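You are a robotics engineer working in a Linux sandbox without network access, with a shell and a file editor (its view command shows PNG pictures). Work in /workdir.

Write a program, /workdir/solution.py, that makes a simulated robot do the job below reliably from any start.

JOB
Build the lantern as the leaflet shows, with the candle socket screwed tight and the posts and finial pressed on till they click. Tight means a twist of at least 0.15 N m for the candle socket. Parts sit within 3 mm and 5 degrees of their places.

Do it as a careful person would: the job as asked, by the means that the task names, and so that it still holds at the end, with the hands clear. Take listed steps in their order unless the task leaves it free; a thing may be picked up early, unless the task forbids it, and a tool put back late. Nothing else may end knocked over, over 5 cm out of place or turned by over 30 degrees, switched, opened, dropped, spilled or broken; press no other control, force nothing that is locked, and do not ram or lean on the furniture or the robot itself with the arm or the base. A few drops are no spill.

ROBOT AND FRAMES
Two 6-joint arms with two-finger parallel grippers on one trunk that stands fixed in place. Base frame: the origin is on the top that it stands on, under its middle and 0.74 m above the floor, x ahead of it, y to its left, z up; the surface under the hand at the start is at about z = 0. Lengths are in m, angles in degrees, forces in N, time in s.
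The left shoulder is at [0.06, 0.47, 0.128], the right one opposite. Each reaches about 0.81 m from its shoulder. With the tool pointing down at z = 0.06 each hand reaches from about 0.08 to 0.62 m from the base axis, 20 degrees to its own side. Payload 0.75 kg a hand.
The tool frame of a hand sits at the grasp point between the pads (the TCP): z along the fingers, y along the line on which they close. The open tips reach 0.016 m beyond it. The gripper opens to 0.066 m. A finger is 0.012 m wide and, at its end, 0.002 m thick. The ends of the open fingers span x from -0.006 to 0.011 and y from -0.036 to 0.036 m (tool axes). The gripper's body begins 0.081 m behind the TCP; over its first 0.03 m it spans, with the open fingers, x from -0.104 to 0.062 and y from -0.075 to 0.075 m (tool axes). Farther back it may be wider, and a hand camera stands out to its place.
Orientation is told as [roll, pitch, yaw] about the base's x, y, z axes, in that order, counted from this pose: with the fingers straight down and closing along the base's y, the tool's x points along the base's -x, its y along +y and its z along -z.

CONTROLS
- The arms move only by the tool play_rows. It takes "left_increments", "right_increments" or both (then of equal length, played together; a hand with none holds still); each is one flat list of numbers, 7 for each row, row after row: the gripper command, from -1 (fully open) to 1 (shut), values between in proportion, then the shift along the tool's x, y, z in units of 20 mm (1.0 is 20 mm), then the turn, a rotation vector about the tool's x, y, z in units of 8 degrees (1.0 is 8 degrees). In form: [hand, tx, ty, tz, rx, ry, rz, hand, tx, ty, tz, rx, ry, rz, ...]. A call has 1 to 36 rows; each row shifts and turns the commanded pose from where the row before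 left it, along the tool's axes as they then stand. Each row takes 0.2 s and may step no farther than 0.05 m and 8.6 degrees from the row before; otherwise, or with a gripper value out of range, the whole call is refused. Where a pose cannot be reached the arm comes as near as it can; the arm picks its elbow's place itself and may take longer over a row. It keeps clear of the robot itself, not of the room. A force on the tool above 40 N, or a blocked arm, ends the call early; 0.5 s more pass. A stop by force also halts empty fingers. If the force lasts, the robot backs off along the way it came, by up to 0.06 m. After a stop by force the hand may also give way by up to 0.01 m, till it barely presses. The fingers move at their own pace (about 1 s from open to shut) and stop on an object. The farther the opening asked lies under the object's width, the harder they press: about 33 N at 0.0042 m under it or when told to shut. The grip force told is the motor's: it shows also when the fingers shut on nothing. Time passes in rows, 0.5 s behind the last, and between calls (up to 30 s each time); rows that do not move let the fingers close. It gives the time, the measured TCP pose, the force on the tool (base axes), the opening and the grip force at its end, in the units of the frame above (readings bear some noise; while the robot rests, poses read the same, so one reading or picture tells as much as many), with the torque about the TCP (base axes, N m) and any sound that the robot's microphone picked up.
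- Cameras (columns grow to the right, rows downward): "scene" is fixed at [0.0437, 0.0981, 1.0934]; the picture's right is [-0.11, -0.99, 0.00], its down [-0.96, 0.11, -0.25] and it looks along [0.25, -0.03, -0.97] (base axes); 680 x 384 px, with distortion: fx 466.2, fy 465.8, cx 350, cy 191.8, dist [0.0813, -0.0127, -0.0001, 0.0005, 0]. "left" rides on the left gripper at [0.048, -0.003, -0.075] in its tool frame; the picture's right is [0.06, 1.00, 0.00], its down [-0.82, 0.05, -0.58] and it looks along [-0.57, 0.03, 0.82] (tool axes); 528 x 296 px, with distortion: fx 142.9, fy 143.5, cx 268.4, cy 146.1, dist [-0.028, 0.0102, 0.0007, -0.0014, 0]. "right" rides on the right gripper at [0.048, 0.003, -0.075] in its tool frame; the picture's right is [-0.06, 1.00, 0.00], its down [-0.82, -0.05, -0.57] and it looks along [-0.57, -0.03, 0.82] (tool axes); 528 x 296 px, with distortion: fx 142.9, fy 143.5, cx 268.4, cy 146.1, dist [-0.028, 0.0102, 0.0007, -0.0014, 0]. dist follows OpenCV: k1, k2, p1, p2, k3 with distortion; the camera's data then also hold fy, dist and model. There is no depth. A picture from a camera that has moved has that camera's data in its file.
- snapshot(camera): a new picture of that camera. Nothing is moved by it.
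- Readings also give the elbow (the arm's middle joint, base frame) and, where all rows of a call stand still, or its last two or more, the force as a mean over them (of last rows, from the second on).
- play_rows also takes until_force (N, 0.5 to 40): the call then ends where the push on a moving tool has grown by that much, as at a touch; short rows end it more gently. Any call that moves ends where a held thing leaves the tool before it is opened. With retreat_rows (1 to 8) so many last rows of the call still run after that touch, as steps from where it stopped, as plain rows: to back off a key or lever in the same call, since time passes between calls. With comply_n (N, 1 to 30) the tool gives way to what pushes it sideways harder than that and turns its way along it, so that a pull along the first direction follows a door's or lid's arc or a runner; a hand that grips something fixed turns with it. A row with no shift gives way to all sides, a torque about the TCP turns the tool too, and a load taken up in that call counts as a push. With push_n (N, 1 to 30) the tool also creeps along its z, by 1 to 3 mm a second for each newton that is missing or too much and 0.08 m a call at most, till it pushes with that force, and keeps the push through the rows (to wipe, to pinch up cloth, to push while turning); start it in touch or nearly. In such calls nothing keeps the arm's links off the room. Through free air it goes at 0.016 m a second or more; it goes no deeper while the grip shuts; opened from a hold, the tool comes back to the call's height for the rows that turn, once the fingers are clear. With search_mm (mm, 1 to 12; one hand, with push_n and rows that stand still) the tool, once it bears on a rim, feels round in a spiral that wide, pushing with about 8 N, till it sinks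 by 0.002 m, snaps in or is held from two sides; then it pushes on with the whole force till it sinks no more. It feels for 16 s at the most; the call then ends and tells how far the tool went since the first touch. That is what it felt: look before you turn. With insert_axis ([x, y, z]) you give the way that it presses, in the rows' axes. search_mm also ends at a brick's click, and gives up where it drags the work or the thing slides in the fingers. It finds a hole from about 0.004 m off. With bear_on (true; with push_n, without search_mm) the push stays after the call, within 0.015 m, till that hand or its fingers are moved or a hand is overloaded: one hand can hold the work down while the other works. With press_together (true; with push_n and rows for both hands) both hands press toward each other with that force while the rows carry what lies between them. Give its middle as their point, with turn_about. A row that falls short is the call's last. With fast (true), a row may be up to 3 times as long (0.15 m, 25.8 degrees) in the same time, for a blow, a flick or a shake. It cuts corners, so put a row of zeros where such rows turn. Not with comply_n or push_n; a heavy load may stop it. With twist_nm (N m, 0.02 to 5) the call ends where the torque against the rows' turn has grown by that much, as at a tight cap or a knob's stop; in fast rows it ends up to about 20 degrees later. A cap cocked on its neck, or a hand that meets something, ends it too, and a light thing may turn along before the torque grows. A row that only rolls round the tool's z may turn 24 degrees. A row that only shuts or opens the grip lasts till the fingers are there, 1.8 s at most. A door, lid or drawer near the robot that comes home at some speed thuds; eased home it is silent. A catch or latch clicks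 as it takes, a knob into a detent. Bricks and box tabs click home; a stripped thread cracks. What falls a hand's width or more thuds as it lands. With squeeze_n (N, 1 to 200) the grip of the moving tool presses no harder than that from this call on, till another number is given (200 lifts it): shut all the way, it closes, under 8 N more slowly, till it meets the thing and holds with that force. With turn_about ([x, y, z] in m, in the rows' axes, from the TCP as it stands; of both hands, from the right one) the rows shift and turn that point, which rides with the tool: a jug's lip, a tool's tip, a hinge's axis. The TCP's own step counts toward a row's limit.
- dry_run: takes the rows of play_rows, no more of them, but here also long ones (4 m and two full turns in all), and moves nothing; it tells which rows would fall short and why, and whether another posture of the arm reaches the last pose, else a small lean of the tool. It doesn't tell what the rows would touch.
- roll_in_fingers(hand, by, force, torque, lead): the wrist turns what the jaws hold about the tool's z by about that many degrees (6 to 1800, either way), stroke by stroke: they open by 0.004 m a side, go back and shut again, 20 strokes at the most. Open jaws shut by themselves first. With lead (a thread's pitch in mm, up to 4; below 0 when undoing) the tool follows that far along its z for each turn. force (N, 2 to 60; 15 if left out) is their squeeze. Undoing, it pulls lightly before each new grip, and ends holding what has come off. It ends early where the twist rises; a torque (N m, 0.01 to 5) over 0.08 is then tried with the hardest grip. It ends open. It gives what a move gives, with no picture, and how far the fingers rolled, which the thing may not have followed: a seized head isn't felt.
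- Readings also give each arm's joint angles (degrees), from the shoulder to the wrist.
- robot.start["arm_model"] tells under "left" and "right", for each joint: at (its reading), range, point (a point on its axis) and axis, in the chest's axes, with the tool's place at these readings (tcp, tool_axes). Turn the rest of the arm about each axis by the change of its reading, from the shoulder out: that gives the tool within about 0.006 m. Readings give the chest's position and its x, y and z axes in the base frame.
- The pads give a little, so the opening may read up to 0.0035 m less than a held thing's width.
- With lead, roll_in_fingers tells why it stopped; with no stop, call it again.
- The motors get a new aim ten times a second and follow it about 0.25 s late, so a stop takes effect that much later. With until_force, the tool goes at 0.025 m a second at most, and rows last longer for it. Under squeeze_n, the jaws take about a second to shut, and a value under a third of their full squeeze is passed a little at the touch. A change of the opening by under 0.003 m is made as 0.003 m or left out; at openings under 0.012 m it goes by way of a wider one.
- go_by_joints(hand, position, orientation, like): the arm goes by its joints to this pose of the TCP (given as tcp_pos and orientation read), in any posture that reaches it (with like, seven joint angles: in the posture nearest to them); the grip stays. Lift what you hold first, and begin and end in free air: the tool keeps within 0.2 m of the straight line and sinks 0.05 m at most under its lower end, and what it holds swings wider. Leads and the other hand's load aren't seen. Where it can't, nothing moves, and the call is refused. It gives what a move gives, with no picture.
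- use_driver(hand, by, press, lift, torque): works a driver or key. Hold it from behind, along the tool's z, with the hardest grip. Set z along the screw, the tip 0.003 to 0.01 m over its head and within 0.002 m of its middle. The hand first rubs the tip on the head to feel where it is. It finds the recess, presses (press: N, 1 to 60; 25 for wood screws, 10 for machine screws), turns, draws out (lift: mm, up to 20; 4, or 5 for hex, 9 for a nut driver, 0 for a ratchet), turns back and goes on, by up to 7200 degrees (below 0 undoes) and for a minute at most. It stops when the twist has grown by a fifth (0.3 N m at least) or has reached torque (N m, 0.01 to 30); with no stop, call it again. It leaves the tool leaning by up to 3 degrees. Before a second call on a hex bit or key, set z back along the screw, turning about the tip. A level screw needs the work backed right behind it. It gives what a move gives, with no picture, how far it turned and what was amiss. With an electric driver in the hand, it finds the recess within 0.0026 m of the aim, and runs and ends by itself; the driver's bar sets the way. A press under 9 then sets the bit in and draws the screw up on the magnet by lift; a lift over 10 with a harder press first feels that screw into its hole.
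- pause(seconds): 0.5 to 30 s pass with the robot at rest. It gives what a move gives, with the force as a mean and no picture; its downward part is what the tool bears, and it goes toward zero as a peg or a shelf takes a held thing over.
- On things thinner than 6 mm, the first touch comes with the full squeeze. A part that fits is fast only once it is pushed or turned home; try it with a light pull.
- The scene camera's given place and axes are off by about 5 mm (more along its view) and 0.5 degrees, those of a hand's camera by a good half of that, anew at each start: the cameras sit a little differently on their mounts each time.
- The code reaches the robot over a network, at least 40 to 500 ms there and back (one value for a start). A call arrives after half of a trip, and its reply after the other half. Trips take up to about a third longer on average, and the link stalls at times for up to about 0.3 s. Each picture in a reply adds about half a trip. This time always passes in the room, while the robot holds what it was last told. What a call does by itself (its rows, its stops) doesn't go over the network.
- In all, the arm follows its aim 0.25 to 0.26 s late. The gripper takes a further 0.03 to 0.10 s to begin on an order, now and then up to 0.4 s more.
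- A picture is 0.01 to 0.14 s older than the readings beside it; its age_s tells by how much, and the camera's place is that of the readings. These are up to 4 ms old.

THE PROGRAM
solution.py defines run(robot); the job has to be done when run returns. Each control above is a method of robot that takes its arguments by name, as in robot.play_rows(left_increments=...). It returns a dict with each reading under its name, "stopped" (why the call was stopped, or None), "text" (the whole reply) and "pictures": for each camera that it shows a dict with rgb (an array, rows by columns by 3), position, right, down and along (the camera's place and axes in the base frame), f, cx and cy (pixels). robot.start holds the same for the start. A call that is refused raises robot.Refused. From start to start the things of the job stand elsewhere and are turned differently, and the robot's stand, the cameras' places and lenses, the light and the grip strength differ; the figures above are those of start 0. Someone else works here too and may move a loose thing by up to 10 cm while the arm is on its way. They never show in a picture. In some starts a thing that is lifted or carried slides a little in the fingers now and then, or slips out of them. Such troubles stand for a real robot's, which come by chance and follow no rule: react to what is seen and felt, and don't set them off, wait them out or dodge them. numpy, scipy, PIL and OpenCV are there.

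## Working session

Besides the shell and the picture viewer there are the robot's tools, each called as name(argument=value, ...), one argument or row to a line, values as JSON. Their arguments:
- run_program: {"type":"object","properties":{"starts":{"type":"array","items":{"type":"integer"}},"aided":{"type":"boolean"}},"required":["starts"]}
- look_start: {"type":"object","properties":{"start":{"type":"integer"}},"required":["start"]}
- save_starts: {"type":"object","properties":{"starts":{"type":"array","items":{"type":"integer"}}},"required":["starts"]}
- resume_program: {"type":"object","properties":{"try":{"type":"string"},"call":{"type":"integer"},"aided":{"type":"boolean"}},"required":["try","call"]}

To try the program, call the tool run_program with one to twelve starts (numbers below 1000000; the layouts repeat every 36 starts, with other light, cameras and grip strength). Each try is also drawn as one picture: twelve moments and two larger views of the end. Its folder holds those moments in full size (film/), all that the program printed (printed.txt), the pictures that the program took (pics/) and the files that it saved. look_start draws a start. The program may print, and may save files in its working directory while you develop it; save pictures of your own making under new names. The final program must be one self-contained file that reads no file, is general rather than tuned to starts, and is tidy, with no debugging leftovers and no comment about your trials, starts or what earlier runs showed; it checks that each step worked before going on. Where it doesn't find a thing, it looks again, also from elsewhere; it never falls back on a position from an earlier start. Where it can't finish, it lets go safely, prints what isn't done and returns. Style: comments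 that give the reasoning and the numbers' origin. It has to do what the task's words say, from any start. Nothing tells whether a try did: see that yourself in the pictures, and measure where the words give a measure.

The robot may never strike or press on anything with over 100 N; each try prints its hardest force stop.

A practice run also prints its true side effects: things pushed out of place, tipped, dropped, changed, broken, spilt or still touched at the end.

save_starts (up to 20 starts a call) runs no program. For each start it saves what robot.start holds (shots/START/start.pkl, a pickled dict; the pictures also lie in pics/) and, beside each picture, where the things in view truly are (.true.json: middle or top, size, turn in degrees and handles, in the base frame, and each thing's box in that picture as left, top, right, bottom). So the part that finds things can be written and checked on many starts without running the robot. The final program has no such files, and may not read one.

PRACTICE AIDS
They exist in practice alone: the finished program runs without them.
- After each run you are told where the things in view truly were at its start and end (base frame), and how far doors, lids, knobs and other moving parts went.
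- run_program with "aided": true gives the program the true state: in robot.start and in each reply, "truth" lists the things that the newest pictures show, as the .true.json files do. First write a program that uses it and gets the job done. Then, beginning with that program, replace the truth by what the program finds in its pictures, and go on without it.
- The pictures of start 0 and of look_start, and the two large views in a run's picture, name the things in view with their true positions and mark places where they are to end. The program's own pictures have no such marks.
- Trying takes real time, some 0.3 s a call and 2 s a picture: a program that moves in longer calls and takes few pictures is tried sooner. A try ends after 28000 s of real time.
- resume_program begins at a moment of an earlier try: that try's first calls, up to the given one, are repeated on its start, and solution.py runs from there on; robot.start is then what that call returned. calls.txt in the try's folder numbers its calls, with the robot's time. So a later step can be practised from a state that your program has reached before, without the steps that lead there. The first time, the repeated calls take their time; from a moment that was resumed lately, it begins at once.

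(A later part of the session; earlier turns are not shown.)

```bash
cd /workdir; cat src/70_job.py
```

```text
# ---------------------------------------------------------------------------------- the job

TRIES = 7               # for each step
SEATED = 4.5 * MM       # a part that is farther from its place stands on a rim: the least stroke is 12 mm
ENTRY = 16 * MM         # so far down, a pane is past the funnels at the grooves' tops, which are 8 mm long
AWKWARD = 6             # a plan's cost from which a change of grip on the table is weighed
# Where lining up by eye has failed twice, the places round the aim are tried, in mm.
DODGES = ((0, 0), (0, 0), (1.5, 0), (-1.5, 0), (0, 1.5), (0, -1.5))
TWIST = 0.2             # N m beyond the wrist's friction; the task asks for 0.15


def tipped(degrees, height, middle=0):
    """A part's pose when tipped over about a point of its axis, so many mm up, that lies at a height."""
    return pose((0, 0, height * MM), turn(1, degrees * DEG)) @ pose((0, 0, -middle * MM))


class Job:
    def __init__(self, robot):
        self.world = world = World(robot.start)
        upright, square, anyhow = (np.eye(4), 0), (np.eye(4), 90 * DEG), 360 * DEG
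        self.base = world.add("base", base_shape(), square)
        self.dish = world.add("dish", dish_shape(), upright, turned=True, wobble=1.5)
        self.socket = world.add("socket", socket_shape(), (tipped(90, 14.4, 19), anyhow), upright,
                                falls=[(tipped(74, 13.8, 19), anyhow), (tipped(180, 38.5), 0)], turned=True)
        self.candle = world.add("candle", candle_shape(), upright, (tipped(90, 9.8, 28), anyhow), turned=True)
        self.frame = world.add("frame", frame_shape(), square, wobble=1.5)
        self.roof = world.add("roof", roof_shape(), square, turned=True, wobble=0.7)
        self.finial = world.add("finial", finial_shape(), (tipped(82, 13, 17), anyhow), upright,
                                falls=[(tipped(110, 14, 17), anyhow)], turned=True, wobble=1.5)
        self.holder = world.add("holder", holder_shape(), (np.eye(4), 180 * DEG), rough=1)
        self.rack = world.add("rack", rack_shape(), (np.eye(4), anyhow), rough=1)
        self.shelves = world.add("shelves", shelves_shape(), upright, rough=FURNITURE)
        self.leaflet = world.add("leaflet", leaflet_shape(), (tipped(30, 0), 0), rough=FURNITURE)
        # A post that is lost may stay on its foot or lie, on the table or on its holder, or lean from one to the other.
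        perches = ([(tipped(0, 14 + level), 90 * DEG) for level in (0, 24)]
                   + [(tipped(angle, height, 65), anyhow) for angle, height in ((90, 35.6), (82, 21), (98, 21))])
        self.posts = [world.add(f"post {count + 1}", post_shape(), (tipped(90, 11.6, 65), anyhow),
                                falls=perches, slender=True) for count in range(4)]
        self.panes = {colour: world.add(colour + " pane", pane_shape(colour), slender=True) for colour in PANES}
        # Both lean a little in their slots, and may stand off their middles.
        for post, slot in zip(self.posts, POST_SLOTS):
            world.put(post, pose((slot, 0, 24 * MM)), doubt(0.6, 0.5, 1, 0.3), self.holder)
        for pane, slot in zip(self.panes.values(), PANE_SLOTS):
            world.put(pane, pose((0, slot, 8 * MM)), doubt(1, 1, 0.5, 0.3) * (1.5, 0.6, 1, 1.3, 0.2, 1), self.rack)
        self.arms = Arms(robot, world)
        self.eyes = Eyes(world, self.arms, self.base, [self.base, self.rack, self.holder, self.frame, self.roof,
                                                       self.finial, self.socket, self.dish, self.candle])
        self.held = None        # the handling and the grip of the part that is in a hand
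        self.ends = []          # where that part came from and where it goes, as (carrier, pose) pairs
        self.pressed = None     # the part that was last pressed home
        self.trusted = set()    # things that seemed gone in this step, and were then found in their places
        self.sides = {}         # each pane's place

    # ------------------------------------------------------------------------------ taking

    def expect(self, body, shares):
        """Raises Missing if a thing should have shown in some views and did not."""
        shares = [share for share in shares if share is not None]
        if shares and not seen(max(shares)) and body not in self.trusted:
            raise Missing(body)

    def holds(self, hand, how):
        """The pads give by up to 3.5 mm, but less on something thin."""
        return max(how.width - 4.5 * MM, 0.35 * how.width) < self.world.width[hand] < how.width + 2 * MM

    def approach(self, part, how, hand, grip):
        """Brings the open fingers round a part."""
        world, arms, eyes = self.world, self.arms, self.eyes
        arms.grip(hand, how.opening)
        arms.travel(hand, raised(world.pose(part) @ grip, STANDOFF), world.pose(part) @ grip)
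        axis = world.pose(part)[:3, 2]
        shares = eyes.look([hand], self.base, part.root, part, anew=part if axis[2] < 0.5 else None)
        self.expect(part.root, [shares.get(part.root), shares.get(part)])
        if axis @ world.pose(part)[:3, 2] < np.cos(15 * DEG):
            raise Trouble(f"the {part.name} lies otherwise than it seemed")
        arms.settle(hand, raised(world.pose(part) @ grip, STANDOFF), 1.5 * MM)
        if arms.sink(hand, world.pose(part) @ grip, 8 * MM) > 6 * MM:
            raise Missing(part, "does not let the fingers down round it")
        eyes.look([hand], part)

    def take(self, part, how, plan):
        world, arms, hand, stand = self.world, self.arms, plan.hand, part.root
        self.approach(part, how, hand, plan.grip)
        arms.grip(hand, 0, squeeze_n=how.squeeze)
        if not self.holds(hand, how):
            raise Missing(part, f"is not between the fingers, which shut to {world.width[hand] / MM:.0f} mm")
        self.held, self.ends = (how, plan.grip), [(part.parent, part.local)]
        self.pressed, arms.clicked = None, False
        world.clasp(part, hand, plan.grip)
        if stand is part:
            self.draw_out(part)
        else:
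            world.loosen(stand, 2 * stand.give)     # it may be dragged along a little
        arms.rise(hand, how.stroke + HOVER if stand is self.base else how.lift)
        # A wide part that has swivelled between the pads would hit what it is meant to pass over.
        if part.large and (self.eyes.look([hand], part)[part] or 1) < 0.7 * MATCH:
            self.put_back(part)
            raise Trouble(f"the {part.name} hung askew in the fingers")

    def draw_out(self, part):
        """Draws a held part back, just over the table, until it is 12 mm clear of the shelves above it."""
        world, hand, marks = self.world, part.parent, self.eyes.marks(part)
        shelves, start = [(self.shelves.shape, world.pose(self.shelves))], world.pose(hand)
        back = 0
        while gaps_to(shelves, marks - (back, 0, 0), 0.02).min() <= 12 * MM:
            back += 5 * MM
        if back:
            self.ends = [(None, pose((-back, 0, 0)) @ self.ends[0][1])]
            for shift in ((0, 0, 12 * MM), (-back, 0, 12 * MM)):
                self.arms.free(self.arms.slide(hand, pose(shift) @ start))

    # ------------------------------------------------------------------------------ placing

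    def watch(self, part, stops):
        """Has the idle hand look at the foot of a held part. The holding hand's camera judges
        distance poorly, so a view across its own is best."""
        world, idle = self.world, OTHER[part.parent]
        marks = load_balls(part.shape, stops[1] @ part.local)[:, :3]
        marks = marks[marks[:, 2] < marks[:, 2].min() + 0.04]
        _, tool = lookout(world, idle, marks, stops, heading(stops[0][:3, 1]) + np.pi / 2)
        if tool is not None and miss(world.pose(idle), tool)[0] > 12 * MM:
            self.arms.opening[idle] = OPEN
            with contextlib.suppress(NoWay):
                self.arms.visit(idle, tool)

    def cameras(self, part, hand, carrier):
        """Who looks at a part being placed. From aside, the dish mirrors too much to be measured."""
        return [hand] if carrier is None or part is self.dish else [OTHER[hand], hand]

    def inspect(self, part, hand, carrier):
        """Looks at a part and at what it goes on."""
        root = carrier.root if carrier else self.base
        shares = self.eyes.look(self.cameras(part, hand, carrier), root, carrier, part)
        if carrier:
            self.expect(root, [shares.get(root), shares.get(carrier)])

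    def slid(self, part, how, goal):
        """Tells whether a held part was seen to have moved so far in the fingers that the arm has to
        find a new way for it. If the fingers now touch down first, it may be let go a little higher."""
        grip = inverse(part.local)
        if np.less(miss(self.held[1], grip), (6 * MM, 4 * DEG)).all():
            return False
        self.held = self.held[0], grip
        if not np.isfinite(placing(self.world, part.parent, part, how, grip[None], [(0, raised(goal, SEATED))])).all():
            raise Trouble(f"the {part.name} has slid in the fingers")
        return True

    def line_up(self, part, how, carrier, place):
        """Brings a held part to just over its place, by eye, until a look asks for no more than a
        small move. Returns the tool's pose as a function of the part's height over that place."""
        world, arms, hand = self.world, self.arms, part.parent

        def tool(height):
            return raised(world.pose(carrier) @ place, height) @ inverse(part.local)

        def hover():
            arms.travel(hand, tool(how.stroke + HOVER), tool(0))
            if len(self.cameras(part, hand, carrier)) > 1:
                self.watch(part, [tool(0), tool(how.stroke), tool(STANDOFF)])
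            world.loosen(part, part.give)

        hover()
        for _ in range(4):
            self.inspect(part, hand, carrier)
            if self.slid(part, how, world.pose(carrier) @ place):
                hover()
                continue
            close = self.astray(part, carrier, raised(place, how.stroke + 4 * MM)) < 4 * MM
            arms.settle(hand, tool(how.stroke + 4 * MM), (0.9 if close else 2) * MM, part.local[:3, 3])
            if close or carrier is None:
                break
        return tool

    def astray(self, part, carrier, place):
        """How far a part is from a place: at its middle, or in height at any corner."""
        corners = part.shape.corners
        off = carry(self.world.pose(part), corners) - carry(self.world.pose(carrier) @ place, corners)
        return max(np.linalg.norm(off.mean(axis=0)), np.abs(off[:, 2]).max())

    def lower(self, part, how, carrier, place):
        """Lines a held part up and lowers it; tells whether it went in. The arm is soft and stops at a
        touch, so landing on a rim does no harm. But a pane may swivel on a rim instead of stopping
        the arm, so it halts for a look once it should be in the grooves."""
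        world, arms, hand = self.world, self.arms, part.parent
        tool = self.line_up(part, how, carrier, place)
        # Half of its way in, a part is past the rim, and finds the rest when let go or pressed.
        enough = min(how.stroke / 2, 8 * MM) if carrier else 2 * SEATED
        heights = (how.stroke - ENTRY, 0) if how.stroke > 2 * ENTRY else (0,)
        for height, goal in [(height, tool(height - 2 * MM)) for height in heights]:
            short = arms.sink(hand, goal, 3 * MM if len(heights) == 1 else 5 * MM) - 2 * MM
            if not self.holds(hand, how):
                raise Trouble(f"the {part.name} has slipped out")
            world.loosen(part, part.give)       # the touch may have shifted both
            world.loosen(self.base, 1.5 * self.base.give)
            # A slender part that went straight down all its way is in; others may be down on one side only.
            straight = np.hypot(*(world.pose(hand) - goal)[:2, 3]) < SEATED
            sure = carrier is None or (part.slender and not height and straight)
            if short < enough and not (sure or arms.clicked):
                self.inspect(part, hand, carrier)
                short = self.astray(part, carrier, raised(place, height))
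            if short >= enough and not arms.clicked:
                arms.rise(hand, tool(how.stroke + HOVER)[2, 3] - world.pose(hand)[2, 3])
                return False
        return True

    def set_down(self, part, how, carrier, place):
        self.ends.append((carrier, place))
        if not any(self.lower(part, how, carrier, pose(np.append(dodge, 0) * MM) @ place) for dodge in DODGES):
            raise Trouble(f"the {part.name} does not go into its place")

    def click(self, part, hand):
        """Presses a part straight down, harder and harder, until it is heard to click, or the opening
        tells that the fingers have slid along it. No push fit takes more than 30 N."""
        world, arms, width = self.world, self.arms, self.world.width[hand]
        for force in (10, 15, 20, 25, 30):
            if not arms.clicked and abs(world.width[hand] - width) < 2 * MM:
                arms.press(hand, world.pose(part)[:3, 3], force)
        arms.press(hand, np.zeros(3), 0)
        world.loosen(self.base, self.base.give)
        self.pressed = part

    def press_from_above(self, part):
        """Presses a part that stands in its place with the fingertips on its top, where they cannot slide."""
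        how = FINIAL_TOP if part is self.finial else POST_TOP
        grips, goal = np.array([grip for _, grip in how.grips]), [(0, self.world.pose(part))]
        costs = {hand: placing(self.world, hand, part, how, grips, goal)[0] for hand in HANDS}
        hand = min(HANDS, key=lambda hand: costs[hand].min())
        if np.isfinite(costs[hand].min()):
            self.approach(part, how, hand, grips[costs[hand].argmin()])
            self.click(part, hand)
            self.arms.rise(hand, STANDOFF)
        if not self.arms.clicked:
            print(f"  the {part.name} is in its place and was pressed hard, but no click was heard")

    def centre_roof(self, hand):
        """The play of the frame and that of the roof add up to nearly 3 mm, and pressing takes it all up
        to one side. The finial, once it is on, is a handle by which to slide the roof to the middle."""
        world = self.world
        for body in (self.frame, self.roof):
            world.loosen(body, body.give)
        if seen(self.eyes.look([OTHER[hand], hand], self.base, self.frame, self.roof)[self.roof]):
            off = np.clip((world.pose(self.base) - world.pose(self.roof))[:3, 3] * (1, 1, 0), -2.5 * MM, 2.5 * MM)
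            goal = pose(off) @ world.pose(hand)
            for _ in range(4):
                if np.hypot(*(goal - world.pose(hand))[:2, 3]) > 1.1 * MM:
                    self.arms.slide(hand, goal)

    def let_go(self, part, carrier, place):
        world, arms, hand, how = self.world, self.arms, part.parent, self.held[0]
        world.put(part, place, doubt(1, 1, 1) if carrier else doubt(3, 0.05, 3, 0.3), carrier)
< truncated lines 251-269 >
...):
        """Sets a part down on the table, turned or stood up, if that makes its way easier than the
        direct one. Tells whether it did."""
        stations = [(station, period) for spot in free_spots(self.world, part) for rest, period in part.rests
                    for _, station in turned(pose(spot) @ rest, np.arange(0, max(period - DEG, DEG), 30 * DEG))]
        onward = choose(self.world, part, how, goals, [station for station, _ in stations]) if stations else []
        ends = [end for plan, (station, period) in zip(onward, stations) if plan.hand
                for end in turned(station, np.arange(0, 359 * DEG, period) if period else ALL_ROUND, plan.cost + 3)]
        ways = [way._replace(stroke=5 * MM) for way in (how, *how.others) if ends]
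        ways += [snug(way) for way in ways if direct.hand is None]
        plan, how = min([(direct, None)] + [(choose(self.world, part, way, ends)[0], way) for way in ways],
                        key=lambda option: option[0].cost)
        if how is None:
            return False
        self.take(part, how, plan)
        self.set_down(part, how, None, ends[plan.goal][1])
        self.let_go(part, None, ends[plan.goal][1])
        self.expect(part, [self.eyes.look([plan.hand], self.base, part)[part]])
        return True

    def bring(self, part, how, carrier, places):
        """Takes a part and lowers it into the easiest of its (cost, pose) places; returns that pose."""
        world = self.world

        def goals(height=0):
            return [(cost, raised(world.pose(carrier) @ place, height)) for cost, place in places]

        if part.parent not in HANDS:
            self.eyes.check_table()
            plan = choose(world, part, how, goals())[0]
            if plan.cost > AWKWARD and self.relay(part, how, goals(), plan):
                plan = choose(world, part, how, goals())[0]
            if plan.hand is None:
                raise Missing(part, "seems to lie where no grip takes it to its place")
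            self.take(part, how, plan)
        self.eyes.check_table()
        costs = placing(world, part.parent, part, how, self.held[1][None], goals(SEATED))[:, 0]
        if not np.isfinite(costs.min()):
            self.put_back(part)
            raise Trouble(f"the {part.name} can no longer be placed with that grip")
        self.set_down(part, how, carrier, places[costs.argmin()][1])
        return places[costs.argmin()][1]

    def sits(self, part, carrier, places):
        return part.parent is carrier and min(self.astray(part, carrier, place) for _, place in places) < SEATED

    def check_seat(self, part, cameras, place, places):
        """Looks whether a part that was let go has stayed in its place. One view can misjudge that,
        and to take a part off again is a risk of its own, so all views have to speak against it."""
        carrier, shares = part.parent, []
        for camera in cameras:
            self.world.put(part, place, part.give, carrier)
            shares.append(self.eyes.look([camera], carrier.root, carrier, part)[part])
            if seen(shares[-1]) and self.sits(part, carrier, places):
                return
        self.expect(part, shares)
        if not self.sits(part, carrier, places):
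            raise Missing(part, f"seems to sit {self.astray(part, carrier, place) / MM:.0f} mm off its place")

    def fit(self, part, how, carrier, places):
        if not self.sits(part, carrier, places):
            place = self.bring(part, how, carrier, places)
            cameras = self.cameras(part, part.parent, carrier)
            self.let_go(part, carrier, place)
            self.check_seat(part, cameras, place, places)

    def press_on(self, part, how, carrier, places):
        """Fits a part that clicks. The click shows that it is home, and from then on it cannot move.
        A click between two calls goes unheard, so it is enough if the part is seen in its place and
        then bears the hardest push from above: to pull at it would lift the whole lantern."""
        if not (self.pressed is part and self.sits(part, carrier, places)):
            place = self.bring(part, how, carrier, places)
            cameras = self.cameras(part, part.parent, carrier)
            self.click(part, part.parent)
            if carrier is self.roof:
                self.centre_roof(part.parent)
            self.let_go(part, carrier, place)
            if not self.arms.clicked:
                self.check_seat(part, cameras, place, places)
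        if not self.arms.clicked:
            self.press_from_above(part)
        self.fix(part, carrier, min((place for _, place in places), key=lambda place: sum(miss(part.local, place))))

    def fix(self, part, carrier, place):
        part.fast = True
        self.world.put(part, place, np.zeros(6), carrier)

    # ------------------------------------------------------------------------------ the steps

    def survey(self):
        """What is missed may be missed because of a false match, so then all is done anew."""
        try:
            self.eyes.survey(self.leaflet, self.shelves)
        except Missing as missing:
            raise Trouble(missing) from None

    def sweep(self):
        """The hand that can turn the socket farthest in one stroke, its first grip, and that angle."""
        world, strokes = self.world, []
        for hand in HANDS:
            costs = taking(world, hand, SCREWING, [world.pose(self.socket)])[0]
            tools = np.array([world.pose(self.socket) @ grip for _, grip in SCREWING.grips])
            order = np.argsort(SENSE[hand] * world.joints_for(hand, tools)[:, 5])
            for first, steps in itertools.product(range(len(order)), range(3, 16)):
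                if first + steps < len(order):
                    worst = costs[order[first:first + steps + 1]].max()
                    strokes.append((worst + len(order) / steps, hand, order[first], steps))
        cost, hand, first, steps = min(strokes)
        if not np.isfinite(cost):
            raise Trouble("there is no room to turn the socket")
        return hand, SCREWING.grips[first][1], steps * ALL_ROUND[1]

    def screw(self):
        """Turns the socket clockwise, stroke by stroke, until it resists a fast twist and then a slow one.
        The thread has three turns; a stop before that may be the wrist's friction, and has to recur."""
        world, arms = self.world, self.arms
        hand, grip, stroke = self.sweep()
        arms.park(OTHER[hand])
        self.approach(self.socket, SCREWING, hand, grip)
        first, turns, stops = world.joints[hand][5], 0, 0
        while turns < 6:
            arms.grip(hand, 0, squeeze_n=SCREWING.squeeze)
            if not self.holds(hand, SCREWING):
                raise Missing(self.socket, "is not between the fingers")
            tight = (arms.roll(hand, stroke, 7 * DEG, twist_nm=TWIST)["stopped"]
                     and arms.roll(hand, 14 * DEG, 2 * DEG, twist_nm=TWIST)["stopped"])
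            turns += abs(world.joints[hand][5] - first) / (360 * DEG)
            if not self.holds(hand, SCREWING):
                raise Missing(self.socket, "has left the fingers")
            arms.grip(hand, SCREWING.opening)
            stops = stops + 1 if tight else 0
            if stops > (0 if turns > 2.7 else 2):
                arms.rise(hand, STANDOFF)
                return
            arms.free(arms.roll(hand, SENSE[hand] * (first - arms.aim[hand][5]), 20 * DEG))
        raise Trouble("the socket turns without getting tight")

    def fit_socket(self):
        self.fit(self.socket, SOCKET, self.base, turned(SOCKET_START, ALL_ROUND))
        self.screw()
        self.fix(self.socket, self.base, SOCKET_PLACE)
        self.world.loosen(self.base, 2 * self.base.give)

    def fit_candle(self):
        if self.candle.parent is None and self.candle.local[2, 2] < 0.5:
            self.eyes.find_wick(self.candle)
        self.fit(self.candle, CANDLE, self.socket, turned(CANDLE_PLACE, ALL_ROUND))

    def fit_post(self):
        """The hole that is hardest to reach goes first, as each post takes some room from the next."""
        world, base = self.world, self.world.pose(self.base)
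        filled = [post.local for post in self.posts if post.fast]
        holes = [hole for hole in POST_PLACES if all(miss(place, hole)[0] > 0.01 for place in filled)]
        loose = [post for post in self.posts if not post.fast]
        loose = [post for post in loose if post.parent is not self.holder] or loose
        hardest, post = holes[0], loose[0]
        if post.parent not in HANDS:
            costs = np.array([[choose(world, post, POST, turned(base @ hole, SQUARE))[0].cost for post in loose]
                              for hole in holes])
            row = np.minimum(costs.min(axis=1), 20).argmax()
            hardest, post = holes[row], loose[costs[row].argmin()]
        places = [place for hole in holes for place in turned(hole, SQUARE, 0 if hole is hardest else AWKWARD)]
        self.press_on(post, POST, self.base, places)

    def pane_cost(self, colour, place):
        goals = turned(self.world.pose(self.base) @ place, SQUARE[::2])
        return min(choose(self.world, self.panes[colour], PANE, goals)[0].cost, 30)

    def fit_panes(self, pair):
        """The base is alike on all sides, so the red pane may go on whichever suits the arms best; a
        tie goes to the one that faces the robot. The leaflet leaves the order within a pair free."""
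        if not self.sides:
            costs = {colour: [self.pane_cost(colour, place) for place in PANE_PLACES] for colour in PANES}
            front = min(range(4), key=lambda side: 10 * (self.world.pose(self.base) @ PANE_PLACES[side])[0, 3] + sum(
                costs[colour][(side + count) % 4] for count, colour in enumerate(PANES_ROUND)))
            self.sides = {colour: PANE_PLACES[(front + count) % 4] for count, colour in enumerate(PANES_ROUND)}
        if all(self.panes[colour].parent is self.rack for colour in pair):
            first, second = (self.pane_cost(colour, self.sides[colour]) for colour in pair)
            pair = pair[::-1] if first > second + 4 else pair
        for colour in sorted(pair, key=lambda colour: self.panes[colour].parent is self.rack):
            self.fit(self.panes[colour], PANE, self.base, turned(self.sides[colour], SQUARE[::2]))

    def steps(self):
        """The leaflet's steps, in its order."""
        do = functools.partial
        return [("finding the parts", self.survey),
                ("the drip dish", do(self.fit, self.dish, DISH, self.base, turned(DISH_PLACE, ALL_ROUND))),
                ("the socket, screwed tight", self.fit_socket),
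                ("the candle", self.fit_candle),
                *[(f"the {nth} post", self.fit_post) for nth in ("first", "second", "third", "fourth")],
                ("the green and blue panes", do(self.fit_panes, PANES[:2])),
                ("the red and yellow panes", do(self.fit_panes, PANES[2:])),
                ("the top frame", do(self.fit, self.frame, FRAME, self.base, turned(FRAME_PLACE, SQUARE))),
                ("the roof", do(self.fit, self.roof, ROOF, self.frame, turned(ROOF_PLACE, SQUARE))),
                ("the finial", do(self.press_on, self.finial, FINIAL, self.roof, turned(FINIAL_PLACE, ALL_ROUND)))]

    # ------------------------------------------------------------------------------ trouble

    def trace(self, part):
        """A part that has left the fingers is taken to have fallen straight down, until a look tells
        better. A slender one may have stayed on its feet, and the arms must not knock it over."""
        world, hung = self.world, self.world.pose(part)
        if part.slender:
            world.put(part, raised(hung, 24 * MM - self.eyes.marks(part)[:, 2].min()), ASKEW)
        else:
            world.put(part, pose(hung[:3, 3] * (1, 1, 0)) @ part.rests[0][0], doubt(5, 0.05, 5, 0.3))
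        for carrier, place in self.ends:
            if np.hypot(*(world.pose(carrier) @ place - hung)[:2, 3]) < 0.01:
                world.put(part, place, doubt(1, 0.05, 1, 0.3) if carrier or not part.slender else ASKEW, carrier)
        self.eyes.upset.add(part)

    def free_hands(self):
        """Gets both hands up and clear, with their load if they still have it. Returns a part that
        one has lost."""
        world, arms, lost = self.world, self.arms, None
        for hand in HANDS:
            part = world.load(hand)
            if part and arms.clicked:
                self.pressed = part
                self.let_go(part, *self.ends[-1])
            elif part and not self.holds(hand, self.held[0]):
                self.trace(part)
                lost, self.held = part, None
            if not world.load(hand) and arms.opening[hand] == 0:
                arms.grip(hand, min(world.width[hand] + 14 * MM, OPEN))
            arms.rise(hand)
        return lost

    def recover(self, trouble, regrip):
        missing = self.free_hands() or getattr(trouble, "body", None)
        self.eyes.check_table()
        if missing in self.trusted and self.eyes.doubtful(missing):
            self.trusted.remove(missing)
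            self.eyes.find_better(missing)
        elif missing:
            before = self.world.pose(missing) if missing.known else None
            self.eyes.find(missing)
            if before is not None and miss(before, self.world.pose(missing))[0] < 8 * MM:
                self.trusted.add(missing)
        elif regrip and self.held:
            self.put_back(self.world.load("left") or self.world.load("right"))

    def attempt(self, step):
        """Tries a step a few times; after every second failure a held part is gripped anew."""
        trouble, self.trusted = None, set()
        for count in range(TRIES):
            try:
                if trouble:
                    self.recover(trouble, regrip=count % 2 == 0)
                step()
                return True
            except Exception as latest:     # whatever went wrong, the hands are freed before anything else
                print(f"  {latest}")
                if isinstance(latest, Lost) and isinstance(trouble, Lost):
                    break
                trouble = latest
        return False

    def finish(self):
        """Leaves nothing in the hands, and the hands clear of the work."""
        with contextlib.suppress(Trouble):
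            self.free_hands()
            if self.held:
                self.put_back(self.world.load("left") or self.world.load("right"))
        for hand in HANDS:
            with contextlib.suppress(Trouble):
                self.arms.park(hand)


def run(robot):
    job = Job(robot)
    steps = job.steps()
    while steps and job.attempt(steps[0][1]):
        print("Done:", steps.pop(0)[0])
    job.finish()
    print("Not done: " + "; ".join(name for name, _ in steps) if steps else "The lantern is built.")
```

```bash
cd /workdir; cat src/50_plan.py; cat src/40_motion.py
```

```text
# ---------------------------------------------------------------------------------- choosing grips

Plan = collections.namedtuple("Plan", "cost hand grip goal")
# grips: (cost, tool pose on the part); width: of the part between the pads; opening: of the fingers
# round it; squeeze in N; lift: what frees it from where it stands; stroke: its way into its place;
# others: handlings that only serve to get it out of a tight spot.
Handling = collections.namedtuple("Handling", "grips width opening squeeze lift stroke others")
ALL_ROUND = np.arange(24) * 15 * DEG
SQUARE = np.arange(4) * 90 * DEG
STANDOFF = 50 * MM      # how far over a grip the free travel ends: the fingers then clear every part
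HOVER = 25 * MM         # and how far over the start of a stroke


def pinches(point, depth, headings, leans, cost=0.0, middle=2.5):
    """Grips with the fingertips so many mm past a point. The fingers' middle lies 2.5 mm along the tool's x."""
    tcp = pose(np.array([-middle, 0, depth - 16]) * MM)
    return [(cost, pose(np.array(point) * MM, tool_axes(towards, lean * DEG)) @ tcp)
            for towards in headings for lean in leans]


def pane_grips():
    """On the top border, best in its middle, where the pane hangs straight."""
    return sum((pinches((along, 0, 119), 11, SQUARE[::2], range(-40, 71, 10), abs(along) / 40)
                for along in (0, 14, -14, 26, -26)), [])


def frame_grips():
    """Across a bar, as deep as the table allows."""
    grips = []
    for side, along, lean in itertools.product(SQUARE, (0, 18, -18), range(-35, 56, 10)):
        low = 2.2 + 5 * np.cos(lean * DEG) + 5 * abs(np.sin(lean * DEG))
        grips += [(cost, pose(axes=turn(2, side)) @ grip)
                  for cost, grip in pinches((along, 56, low), 5, SQUARE[::2], [lean], abs(along) / 30)]
    return grips


def handling(grips, width, lift, stroke, spare=7, squeeze=200, others=()):
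    """From sizes in mm. The spare room on each side of the part covers the error of a settled hand
    twice over; a squeeze of 200 N leaves the grip unlimited."""
    return Handling(grips, width * MM, min((width + 2 * spare) * MM, OPEN), squeeze, lift * MM, stroke * MM, others)


def by_the_ends(length):
    """For a lying part: this turns the hand by a right angle against a grip on its sides."""
    grips = [(1.0, pose(np.array([0, 0, length / 2]) * MM, turn(0, 90 * DEG)) @ grip)
             for _, grip in pinches((0, 0, 0), 6, SQUARE[::2], range(-60, 61, 10))]
    return handling([(cost, pose(axes=turn(2, side)) @ grip) for cost, grip in grips for side in SQUARE[1::2]],
                    width=length, lift=25, stroke=0, squeeze=15)


def from_above(height, width, headings):
    """For pressing on a part's top: the fingertips stand a width apart, and if they lean, on their lower corners."""
    return handling([grip for lean in range(-30, 51, 10)
                     for grip in pinches((0, 0, height), 0, headings, [lean], middle=3.4 + 4 * np.sign(lean))],
                    width, lift=0, stroke=0, spare=0)


def snug(how):
    """A last resort in a tight spot: the fingers open with only half the room to spare."""
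    return how._replace(opening=(how.opening + how.width) / 2, grips=[(cost + 4, grip) for cost, grip in how.grips])


def when_fallen(heights, headings):
    """For a thin part that lies on the table, where the fingertips can only pass its axis by 5 mm."""
    leans = [side * lean for lean in range(40, 111, 10) for side in (1, -1)]
    return [grip for count, height in enumerate(heights)
            for grip in pinches((0, 0, height), 5, headings, leans, 2.5 + count / 2)]


# Grips that lean by 45 degrees or so on a lying part lean as much the other way once it stands.
# Thin tin and wax get a light squeeze. The dish is held at the very tips: farther in, it creeps up.
DISH = handling(pinches((0, 0, 11), 6, ALL_ROUND, (0, 12, -12, 24)), width=53.5, lift=25, stroke=17, squeeze=6)
SOCKET = handling(pinches((0, 0, 29), 8, ALL_ROUND, range(-135, 136, 9)),
                  width=28.5, lift=30, stroke=12, others=[by_the_ends(38.5)])
# Screwing turns the hand round its own axis, which has to be the socket's.
SCREWING = handling(pinches((0, 0, 30), 9, ALL_ROUND, [0], middle=0), width=28.5, lift=0, stroke=0)
CANDLE = handling(pinches((0, 0, 44), 11, ALL_ROUND, range(-90, 91, 10)) + when_fallen([44], ALL_ROUND),
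                  width=20, lift=25, stroke=20, spare=8, squeeze=15)
POST = handling(pinches((0, 0, 114), 14, SQUARE, range(-90, 91, 10)) + when_fallen([116, 95, 70, 45], SQUARE),
                width=23, lift=30, stroke=15, spare=6)
PANE = handling(pane_grips(), width=4, lift=40, stroke=131)
FRAME = handling(frame_grips(), width=32, lift=25, stroke=12)
ROOF = handling(pinches((0, 0, 60), 8, ALL_ROUND, range(-30, 61, 10)), width=32, lift=25, stroke=13)
FINIAL = handling(pinches((0, 0, 19.4), 8, ALL_ROUND, range(-90, 91, 6)),
                  width=28, lift=30, stroke=12, others=[by_the_ends(34)])
# On two corners of a post, clear of its peg and grooves; on the finial's dome, to both sides of its crown.
POST_TOP, FINIAL_TOP = from_above(130, 18, SQUARE + 45 * DEG), from_above(31, 14, ALL_ROUND)


def turned(frame, headings, cost=0.0):
    """Places that differ by a turn about the upright."""
    return [(cost, pose(frame[:3, 3], turn(2, towards) @ frame[:3, :3])) for towards in headings]


def strain(room, tools, heights, passing=()):
    """A cost for each tool pose, also raised by some heights: 0 where the joints and the gaps are
    roomy, growing as either gets tight, infinite where it cannot be done. Some more heights may be
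    passed on the way in, and count only for their gaps."""
    _, first, back = np.unique(tools.reshape(-1, 16).round(4) + 0.0, axis=0, return_index=True, return_inverse=True)
    distinct = tools.reshape(-1, 4, 4)[first]
    joints = np.array([room.world.joints_for(room.hand, raised(distinct, height)) for height in heights])
    spare = joint_room(joints).min(axis=0)
    # The fingers must close about level, and the wrist must not have to swing over on the way up.
    spare[(np.abs(distinct[:, 2, 1]) > 0.4) | (np.abs(joints[-1] - joints[0]).max(axis=1) > 70 * DEG)] = -1
    spare[room.world.bars(room.hand, joints).any(axis=0)] = -1
    gap = np.where(spare > -2 * DEG, 0.05, -1.0)
    for rows in [*joints, *(room.world.joints_for(room.hand, raised(distinct, height)) for height in passing)]:
        some = np.flatnonzero(gap > -2 * MM)
        if len(some):
            gap[some] = np.minimum(gap[some], room.clearance(rows[some]))
    cost = (np.maximum(1 - spare / (10 * DEG), 0) * 1.5 + np.maximum(-spare / DEG, 0) * 2
            + np.maximum(1 - gap / (15 * MM), 0) + np.maximum(1 - gap / (5 * MM), 0) * 4 + np.maximum(-gap / MM, 0) * 3
            + np.square(joints[0][:, [3, 5]] / (170 * DEG)).sum(axis=1) * 0.4)
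    # A stretched arm is sluggish and turns each move's noise into a wide swing of elbow and wrist.
    cost += np.maximum((75 * DEG - joints[:, :, 2].min(axis=0)) / (25 * DEG), 0) ** 2
    return np.where(gap > -2 * MM, cost, np.inf)[back.ravel()].reshape(tools.shape[:-2])


def slant(tools):
    """Upright fingers see and press best. Leaning ones do better with the camera under them, and
    they lean sideways only where nothing else will do."""
    lean = np.arccos(np.clip(-tools[..., 2, 2], -1, 1)) / (40 * DEG)
    return lean**2 * np.where(tools[..., 2, 0] > 0, 0.75, 0.5) + 8 * np.abs(tools[..., 2, 1])


def taking(world, hand, how, frames):
    """The cost of each grip on a part at each of some poses."""
    costs, grips = (np.array(column) for column in zip(*how.grips))
    tools = np.array(frames)[:, None] @ grips
    room = Room(world, hand, world.scene(()), arm_balls(how.opening, settled=True))
    return costs + slant(tools) + strain(room, tools, STANDOFF * np.array([0, 0.2, 0.5, 1]), [1.6 * STANDOFF])


def placing(world, hand, part, how, grips, goals):
    """The cost of each (cost, pose) goal with each grip."""
    costs, frames = (np.array(column) for column in zip(*goals))
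    tools = frames[:, None] @ grips
    room = Room(world, hand, world.scene((), [part]), arm_balls(how.opening, settled=True))
    return costs[:, None] + slant(tools) + strain(room, tools, (0, how.stroke, max(how.stroke + HOVER, STANDOFF)))


def choose(world, part, how, goals, starts=None):
    """The hand, the grip and the goal's number that take a part to one of its goals with the least
    strain: one plan for each pose that it might start from, or for the one that it has."""
    starts = [world.pose(part)] if starts is None else starts
    plans = [Plan(np.inf, None, None, None)] * len(starts)
    for hand in HANDS:
        first = taking(world, hand, how, starts)
        usable = np.flatnonzero(np.isfinite(first).any(axis=0))
        if len(usable):
            grips = np.array([how.grips[index][1] for index in usable])
            second = placing(world, hand, part, how, grips, goals)
            for start, costs in enumerate(first[:, usable] + second.min(axis=0)):
                best = costs.argmin()
                if costs[best] < plans[start].cost:
                    plans[start] = Plan(costs[best], hand, grips[best], second[:, best].argmin())
    return plans


def free_spots(world, part, count=8):
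    """Spots of bare table, spread out, on which a part can be set down for a change of grip."""
    spots = grid(np.array([(0.1, -0.3), (0.46, 0.42)]), 0.02)
    gaps = gaps_to(world.scene((), [part]), spots + 0.01 * UP, 0.2)
    merit = np.minimum(gaps - part.shape.radius, 0.06) - 0.1 * np.linalg.norm(spots - (0.27, 0.05, 0), axis=1)
    merit[gaps < part.shape.radius + 0.015] = -np.inf
    chosen = []
    while len(chosen) < count and np.isfinite(merit.max()):
        chosen.append(spots[merit.argmax()])
        merit[np.linalg.norm(spots - chosen[-1], axis=1) < 0.07] = -np.inf
    return chosen


def viewpoints(world, hand, point, ranges, rises):
    """Tool poses all round a point whose camera has it just past the fingertips, with their headings."""
    tools, headings = [], []
    for towards, distance, rise in itertools.product(ALL_ROUND, ranges, rises):
        axes = tool_axes(towards, (68 - rise) * DEG)
        sight = turn(2, towards) @ turn(1, rise * DEG)[:, 0]
        tools.append(pose(point - distance * sight - axes @ world.seat[hand][:3, 3], axes))
        headings.append(towards)
    return np.array(tools), np.array(headings)


def lookout(world, hand, marks, busy=(), across=None, ranges=(0.2, 0.25, 0.3), rises=(12, 25, 40)):
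    """A pose from which a hand sees some points well, clear of the other arm where it is and at
    some poses to come; if a heading is given, it looks across that. Returns a cost and the pose."""
    other = OTHER[hand]
    worker = [world.arm(other, world.joints_for(other, tool)) for tool in busy]
    room = Room(world, hand, world.scene([other] if busy else []) + sum(worker, []), arm_balls(OPEN))
    middle = marks.mean(axis=0)
    tools, headings = viewpoints(world, hand, middle, ranges, rises)
    joints = world.joints_for(hand, tools)
    cost = strain(room, tools, [0]) + np.linalg.norm(tools[:, :3, 3] - middle, axis=1) * 6
    cost += np.minimum(np.abs(joints - world.joints[hand]).sum(axis=1) / (120 * DEG), 0.6)
    if across is not None:
        cost += np.cos(headings - across) ** 2 * 1.5
    screens = world.scene([other] if busy else [])
    best = np.inf, None
    for index in np.argsort(cost)[:40]:
        if cost[index] >= best[0]:
            break
        eye = (tools[index] @ world.seat[hand])[:3, 3]
        cramped = max(1 - room.clearance(joints[index])[0] / 0.03, 0)
        total = cost[index] + 4 * (hidden(screens, eye, marks, 0.03) + cramped)
        if total < best[0]:
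            best = total, tools[index]
    return best


# Where each part belongs, in the frame of what carries it.
DISH_PLACE = pose((0, 0, BASE_TOP))
SOCKET_START = pose((0, 0, BASE_TOP + 5 * MM))      # on the start of the thread
SOCKET_PLACE = pose((0, 0, BASE_TOP + 2 * MM))      # three turns of 1 mm farther down, on the dish
CANDLE_PLACE = pose((0, 0, 19 * MM))
POST_PLACES = [pose((POST_OFFSET * x, POST_OFFSET * y, BASE_TOP)) for x, y in CORNERS]
PANE_PLACES = [pose(axes=turn(2, side)) @ pose((POST_OFFSET, 0, BASE_TOP), turn(2, 90 * DEG)) for side in SQUARE]
FRAME_PLACE = pose((0, 0, BASE_TOP + 130 * MM))
ROOF_PLACE = pose((0, 0, 2.7 * MM))        # its lip is 10 mm high, the frame 12.8 mm
FINIAL_PLACE = pose((0, 0, 67.5 * MM))
# The leaflet's order of the panes, and their order round the lantern, anticlockwise from above.
PANES = ("green", "blue", "red", "yellow")
PANES_ROUND = ("red", "yellow", "blue", "green")
# ---------------------------------------------------------------------------------- keeping clear

OPEN = 66 * MM


@functools.lru_cache(None)
def finger_balls(width):
    """Balls (x, y, z, radius) that fill the two tapering fingers, in the tool frame."""
    balls = []
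    for z in (15, 10, 3, -6, -18, -32, -48, -62):
        radius = np.interp(z, (-55, -35, -15, 5, 16), (25, 23, 15.5, 7, 2)) / 2
        near, far = np.interp(z, (-62, -40, 16), (26, 20, 8.3)), np.interp(z, (-55, 16), (-28, -1.5))
        for x, side in itertools.product(np.linspace(far + 0.7 * radius, near - 0.7 * radius, 3), (1, -1)):
            balls.append((x, side * (width / MM / 2 + radius), z, radius))
    return np.array(balls) * MM


# Rail, motor housing, camera and wrist, as the other hand's camera shows them, and 3 mm more.
HAND_BALLS = np.array([(x, y, -84, 16) for x in (-18, 10) for y in range(-63, 64, 18)]
                      + [(x, y, z, 19) for x in (-45, -72, -101) for y in (-11, 11) for z in (-105, -122)]
                      + [(52, 0, -81, 15), (38, 0, -104, 15)] + [(0, 0, z, 46) for z in (-130, -165, -200)]) * MM
FOREARM_BALLS = np.array([(0, 0, z, 36 if 90 < z < 200 else 52) for z in range(0, 281, 40)]) * MM
UPPER_ARM_BALLS = np.array([(0, 0, z, 52) for z in range(130, 311, 45)]) * MM


def load_balls(shape, frame):
    """Points all over a held shape, as balls without a radius."""
    points = []
    for middle, half in shape.bulk:
        size = half if len(half) == 3 else half[[0, 0, 1]]
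        grid = np.array(list(itertools.product(*(np.linspace(-1, 1, 2 + int(h / 0.012)) for h in size))))
        if len(half) == 2:
            grid[:, :2] = unit(grid[:, :2])
        points.append(middle + size * grid[np.abs(grid).max(axis=1) > 0.7])
    return np.pad(carry(frame, np.vstack(points)), ((0, 0), (0, 1)))


def arm_balls(width, load=None, settled=False):
    """Balls that fill the upper arm, the forearm and the hand with its load, and what their gaps count. Once
    a hand is settled by eye, the fingers' place is known much better than the rest, and theirs count threefold."""
    hand = [(HAND_BALLS, 1), (finger_balls(round(width, 3)), 3 if settled else 1)]
    if load is not None:
        hand.append((load_balls(load.shape, load.local), 1))
    return [np.vstack([np.c_[balls, np.full(len(balls), gain)] for balls, gain in link])
< truncated lines 267-295 >
...[self.clearance(some) for some in np.array_split(joints, len(joints) // 200)])
        points = np.concatenate([balls[:, :3] @ frame[:, :3, :3].transpose(0, 2, 1) + frame[:, None, :3, 3]
                                 for balls, frame in zip(self.balls, self.world.links(self.hand, joints))], axis=1)
        gaps = gaps_to(self.things, points.reshape(-1, 3), 0.11).reshape(points.shape[:2])
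        if self.table:
            gaps = np.minimum(gaps, points[..., 2])
        return np.minimum(((gaps - self.radius) * self.gain).min(axis=1), 0.05)

    def route(self, start, goal):
        """Joint waypoints from start to goal: straight if that is free, else up and over."""
        def lifted(joints, height):
            return np.clip(solve(self.hand, raised(forward(self.hand, joints), height)), JOINT_LOW, JOINT_HIGH)

        def routes():
            yield [start, goal]
            for up, down in sorted(itertools.product((0, 0.03, 0.07, 0.12, 0.18), repeat=2), key=sum)[1:]:
                yield [start, lifted(start, up), lifted(goal, down), goal]
            random = self.world.random
            for count in range(400):
                ends = lifted(start, random.uniform(0, 0.12)), lifted(goal, random.uniform(0, 0.12))
                ways = np.linspace(*ends, 3 + count % 2)[1:-1]
                ways = ways + random.normal(size=ways.shape) * (18, 14, 14, 25, 20, 25) * DEG * (0.5 + count / 300)
                yield [start, ends[0], *np.clip(ways - (0, 10 * DEG, 0, 0, 0, 0), JOINT_LOW, JOINT_HIGH), ends[1], goal]

        # In mid-air the arm cuts corners and trails by a centimetre or two; near the ends it may
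        # be as close to things as the ends themselves are.
        ends = self.clearance(np.array([start, goal]))
        if ends[1] < -4 * MM:
            raise NoWay(f"there is no room for the {self.hand} arm")
        best, shortfall = None, np.inf
        for count, route in enumerate(routes()):
            path = np.vstack([start, *between(route, 2.5 * DEG)])
            gone = np.cumsum(np.append(0, np.linalg.norm(np.diff(path, axis=0), axis=1))) * 0.3
            wanted = np.minimum(0.03, np.minimum(ends[0] + 0.25 * gone, ends[1] + 0.25 * (gone[-1] - gone)))
            gaps = self.clearance(path)
            short = (wanted - gaps).max() + (gaps < np.minimum(ends.min() - MM, 4 * MM)).any()
            short += joint_room(path).min() < min(*joint_room(path[[0, -1]]), 0) - 2 * DEG
            if short < shortfall:
                best, shortfall = route, short
            if shortfall < (2 + count / 25) * MM:
                return best
        raise NoWay(f"the {self.hand} arm has no free way")


def between(waypoints, step):
    """Rows of joints, no more than a step apart, that lead from the first waypoint through the rest."""
    return [row for a, b in zip(waypoints, waypoints[1:]) if np.abs(b - a).max() > 1e-6
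            for row in np.linspace(a, b, 1 + int(np.ceil(np.abs(b - a).max() / step)))[1:]]


# ---------------------------------------------------------------------------------- moving

# In N m per radian, from the force that the readings tell for a command beyond a stop.
STIFFNESS = np.array([66, 160, 212, 100, 100, 30])


def lag(joints):
    """How far friction keeps each joint behind its command: half the dead band of its reading in a
    move to and fro. The shoulder's grows with the load as the arm stretches out."""
    return np.array([0.33 * DEG, 0.52 * DEG + 0.0068 * joints[1], 0.42 * DEG, 0.05 * DEG, 0.05 * DEG, 0.25 * DEG])


def sides(change):
    """The side to which each joint's command leads for a move: none where it hardly has to turn."""
    return np.clip(change / (0.12 * DEG), -1, 1)


def resting_poses(world, hand):
    """Poses close to the shoulder; first come those that hide least of the work from the scene camera."""
    eye = world.camera("scene")[0][:3, 3]
    spots = np.array(list(itertools.product(np.arange(0.03, 0.54, 0.03), np.arange(-0.45, 0.63, 0.03), [0.0])))
    poses = []
    for outward, (radius, height, lean) in itertools.product((0, 20, 45, 70, 95), ((0.2, 0.3, 0), (0.3, 0.42, 40))):
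        towards = -SENSE[hand] * outward * DEG
        poses.append(pose(SHOULDER[hand] * (1, 1, 0) + turn(2, towards) @ (radius, 0, height),
                          tool_axes(towards, lean * DEG)))
    return np.array(sorted(poses, key=lambda tool: hidden(world.arm(hand, solve(hand, tool)), eye, spots)))


class Arms:
    """Drives the arms to true poses, through their readings' errors and their joints' friction."""

    def __init__(self, robot, world):
        self.robot, self.world = robot, world
        self.reply = robot.start
        self.opening = dict.fromkeys(HANDS, OPEN)
        self.clicked = False                # whether a click was heard since this was last cleared
        self.aim = dict(world.joints)       # the commanded joints, as far as they are known
        self.rests = {hand: resting_poses(world, hand) for hand in HANDS}

    def call(self, control, **arguments):
        try:
            reply = dict(getattr(self.robot, control)(**arguments))
        except self.robot.Refused as refusal:
            raise Trouble(f"{control} was refused: {refusal}") from None
        self.clicked |= "snap" in str(reply.get("heard"))
        return reply

    def move(self, hand, rows, **options):
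        """Plays rows of a shift and a turn in the tool's axes, with the fingers at their opening."""
        rows = np.c_[np.full(len(rows), 1 - 2 * self.opening[hand] / OPEN), np.divide(rows, [0.02] * 3 + [8 * DEG] * 3)]
        self.reply = self.call("play_rows", **{hand + "_increments": rows.ravel().tolist()}, **options)
        # A row that is out of reach also ends the call, but is told under a name of its own.
        self.reply["stopped"] = next((name for name in self.reply if "out of reach" in name), self.reply["stopped"])
        for side in HANDS:
            self.world.read_joints(side, solve(side, read_pose(self.reply, side)))
            self.world.width[side] = self.reply[side + "_width"]
        return self.reply["stopped"]

    def play(self, hand, aims, **options):
        """Plays one row for each row of joints, or more where the step is too long for one."""
        rows, last = [], forward(hand, self.aim[hand])
        for tool in forward(hand, np.array(aims)):
            step = inverse(last) @ tool
            shift, twist = step[:3, 3], spin_of(step[:3, :3])
            count = int(max(np.linalg.norm(shift) / 0.048, np.linalg.norm(twist) / (8.4 * DEG))) + 1
            rows += [np.append(shift @ spin(twist * k / count), twist) / count for k in range(count)]
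            last = tool
        for first in range(0, len(rows), 36):
            if self.move(hand, rows[first:first + 36], **options):
                break
        stopped, joints = self.reply["stopped"] or "", self.world.joints[hand]
        if "on the row's line" in stopped:
            way = np.array([self.aim[hand], *between([self.aim[hand], *aims], 0.05 * DEG)])
            joints = way[np.linalg.norm((forward(hand, way) - forward(hand, joints))[:, :3, 3], axis=1).argmin()]
        elif "out of reach" in stopped:
            self.world.barred[hand].append(aims[-1])
        self.aim[hand] = joints if stopped else aims[-1]
        return self.reply

    def room(self, hand):
        world, load = self.world, self.world.load(hand)
        return Room(world, hand, world.scene([OTHER[hand]], [load]),
                    arm_balls(max(world.width[hand], self.opening[hand]), load))

    def free(self, reply):
        if reply["stopped"]:
            raise Trouble(f"a move was cut short: {reply['stopped']}")

    def arrive(self, hand, route, tool, trust):
        """Plays a route and ends it from half a degree beyond the friction's reach, with every joint
        turning as it will when the tool sinks. The lag is then known, and with it the command;
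        trust is how much this one reading counts in that, as each move has some noise of its own."""
        goal = route[-1]
        change = self.world.joints_for(hand, raised(tool, -0.01)) - goal
        way, behind = np.where(change > -0.02 * DEG, 1, -1), lag(goal)
        rest = goal + sides(change) * behind
        rows = between(route[:-1] + [goal - way * (behind + 0.5 * DEG)], 6 * DEG)
        self.free(self.play(hand, rows + rows[-1:] + [goal + way * behind] * 2 + [rest]))
        self.aim[hand] = rest + trust * (self.world.joints[hand] - goal)

    def travel(self, hand, tool, *next_poses):
        """Goes to a pose round whatever is in the way, ready to sink from there; into a tight place it
        goes straight down. The other arm withdraws if it hinders that or the poses that come next."""
        world, other = self.world, OTHER[hand]
        goals = world.joints_for(hand, np.array([tool, *next_poses]))
        if joint_room(goals[0]) < -3 * DEG:
            raise NoWay(f"the {hand} arm does not reach")
        balls = self.room(hand).balls
        if Room(world, hand, world.arm(other, world.joints[other]), balls, table=False).clearance(goals).min() < 5 * MM:
            self.park(other)
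        if self.room(hand).clearance(goals[0])[0] < -4 * MM:
            raise NoWay(f"there is no room for the {hand} arm")
        over = raised(tool, self.headroom(hand, tool))
        try:
            route = self.room(hand).route(world.joints[hand], world.joints_for(hand, over))
        except NoWay:
            self.park(other)
            route = self.room(hand).route(world.joints[hand], world.joints_for(hand, over))
        self.arrive(hand, route, over, 1.0)
        if over[2, 3] > tool[2, 3]:
            self.settle(hand, over, 3 * MM)
            self.free(self.slide(hand, tool))

    def visit(self, hand, tool):
        """Goes roughly to a pose, which is enough for a look. If something stops it, it is not tried again."""
        goal = self.world.joints_for(hand, tool)
        if np.abs(goal - self.world.joints[hand]).max() > 3 * DEG:
            rows = between(self.room(hand).route(self.world.joints[hand], goal), 6 * DEG)
            if self.play(hand, rows + rows[-1:])["stopped"]:
                self.world.barred[hand].append(goal)
                self.free(self.reply)

    def park(self, hand):
        joints = self.world.joints_for(hand, self.rests[hand])
        free = (self.room(hand).clearance(joints) > 0.03) & ~self.world.bars(hand, joints)
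        self.visit(hand, self.rests[hand][free.argmax() if free.any() else self.room(hand).clearance(joints).argmax()])

    def settle(self, hand, tool, near, point=(0, 0, 0)):
        """Moves to a pose close by, again and again until a point of the tool is near enough to its aim."""
        for count in range(5):
            now = self.world.pose(hand)
            error = np.linalg.norm((carry(now, point) - carry(tool, point)) * (1, 1, 0.5))
            if error < near * (1 + count / 8) and miss(now, tool)[1] < DEG:
                return
            self.arrive(hand, [self.aim[hand], self.world.joints_for(hand, tool)], tool, 0.6)

    def line(self, hand, tool, step):
        """Rows straight to a pose, each joint's command leading by its lag."""
        start = self.world.pose(hand)
        twist = np.append(tool[:3, 3] - start[:3, 3], spin_of(tool[:3, :3] @ start[:3, :3].T))
        length = np.linalg.norm(twist[:3])
        count = int(length / step) + 1
        path = self.world.joints_for(hand, np.array([nudged(start, twist * k / count) for k in range(count + 1)]))
        return [joints + sides((joints - before) * count * min(0.01 / max(length, 1e-4), 1)) * lag(joints)
                for before, joints in zip(path, path[1:])]

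    def slide(self, hand, tool, step=8 * MM, **options):
        rows = self.line(hand, tool, step)
        return self.play(hand, rows + rows[-1:], **options)

    def sink(self, hand, tool, step):
        """Slides gently down to a pose and tells how far short of it the tool stays. Friction alone can
        trip the stop on force or hold the tool back, so it only counts as blocked if a further push of
        some 7 N takes it no farther."""
        def short():
            return self.world.pose(hand)[2, 3] - tool[2, 3]

        push = np.clip(7 * np.sum(jacobian(hand, self.world.joints[hand])[2] ** 2 / STIFFNESS), 6 * MM, 12 * MM)
        while short() > 3 * MM:
            stopped, before = self.slide(hand, tool, step, until_force=10)["stopped"], short()
            if "out of reach" in (stopped or ""):
                self.free(self.reply)
            if before > 3 * MM:
                self.slide(hand, raised(tool, max(before - push, 0) if stopped else -min(before, 6 * MM)), step)
            if not stopped or before - short() < 3 * MM:
                break
        left = short()
        if left > 3 * MM:
            self.press(hand, np.zeros(3), 0)        # a push would go on growing as the joints creep
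        return left

    def headroom(self, hand, tool, least=0.0):
        """How far straight over a pose, and at least so far if the arm reaches, the hand and its load
        are 2 cm clear of everything, or as clear as they get."""
        heights = np.union1d(np.arange(0, least + 0.15, 0.01), [least])
        joints = self.world.joints_for(hand, raised([tool] * len(heights), heights))
        reached = np.logical_and.accumulate((joint_room(joints) > -4 * DEG) | (heights == 0))
        merit = 10 * np.minimum(heights, least) + np.minimum(self.room(hand).clearance(joints), 0.02)
        return heights[merit[reached].argmax()]

    def rise(self, hand, least=0.0):
        """Rises straight, by some height and out of any tight place."""
        height = self.headroom(hand, self.world.pose(hand), least)
        if height > 0:
            self.free(self.slide(hand, raised(self.world.pose(hand), height), 12 * MM))

    def roll(self, hand, angle, step, **options):
        """Turns the tool about its own z, which takes the last joint alone."""
        count = int(abs(angle) / step) + 1
        stopped = self.move(hand, [(0, 0, 0, 0, 0, angle / count)] * count, **options)
        self.aim[hand] = self.world.joints[hand] if stopped else self.aim[hand] + (0, 0, 0, 0, 0, SENSE[hand] * angle)
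        return self.reply

    def press(self, hand, point, force):
        """Presses a point straight down. A soft joint pushes by as much as its command lies beyond
        it, so each is sent as far ahead as its share of the force asks; 0 takes the push off."""
        joints = self.world.joints[hand]
        ahead = -force * (lever(point - self.world.pose(hand)[:3, 3]) @ jacobian(hand, joints))[2] / STIFFNESS
        aim = joints + ahead + sides(ahead) * lag(joints)
        return self.play(hand, [*np.linspace(self.aim[hand], aim, 5)[1:], aim, aim])

    def grip(self, hand, opening, **options):
        self.opening[hand] = opening
        return self.play(hand, [self.aim[hand]] * 3, **options)
```

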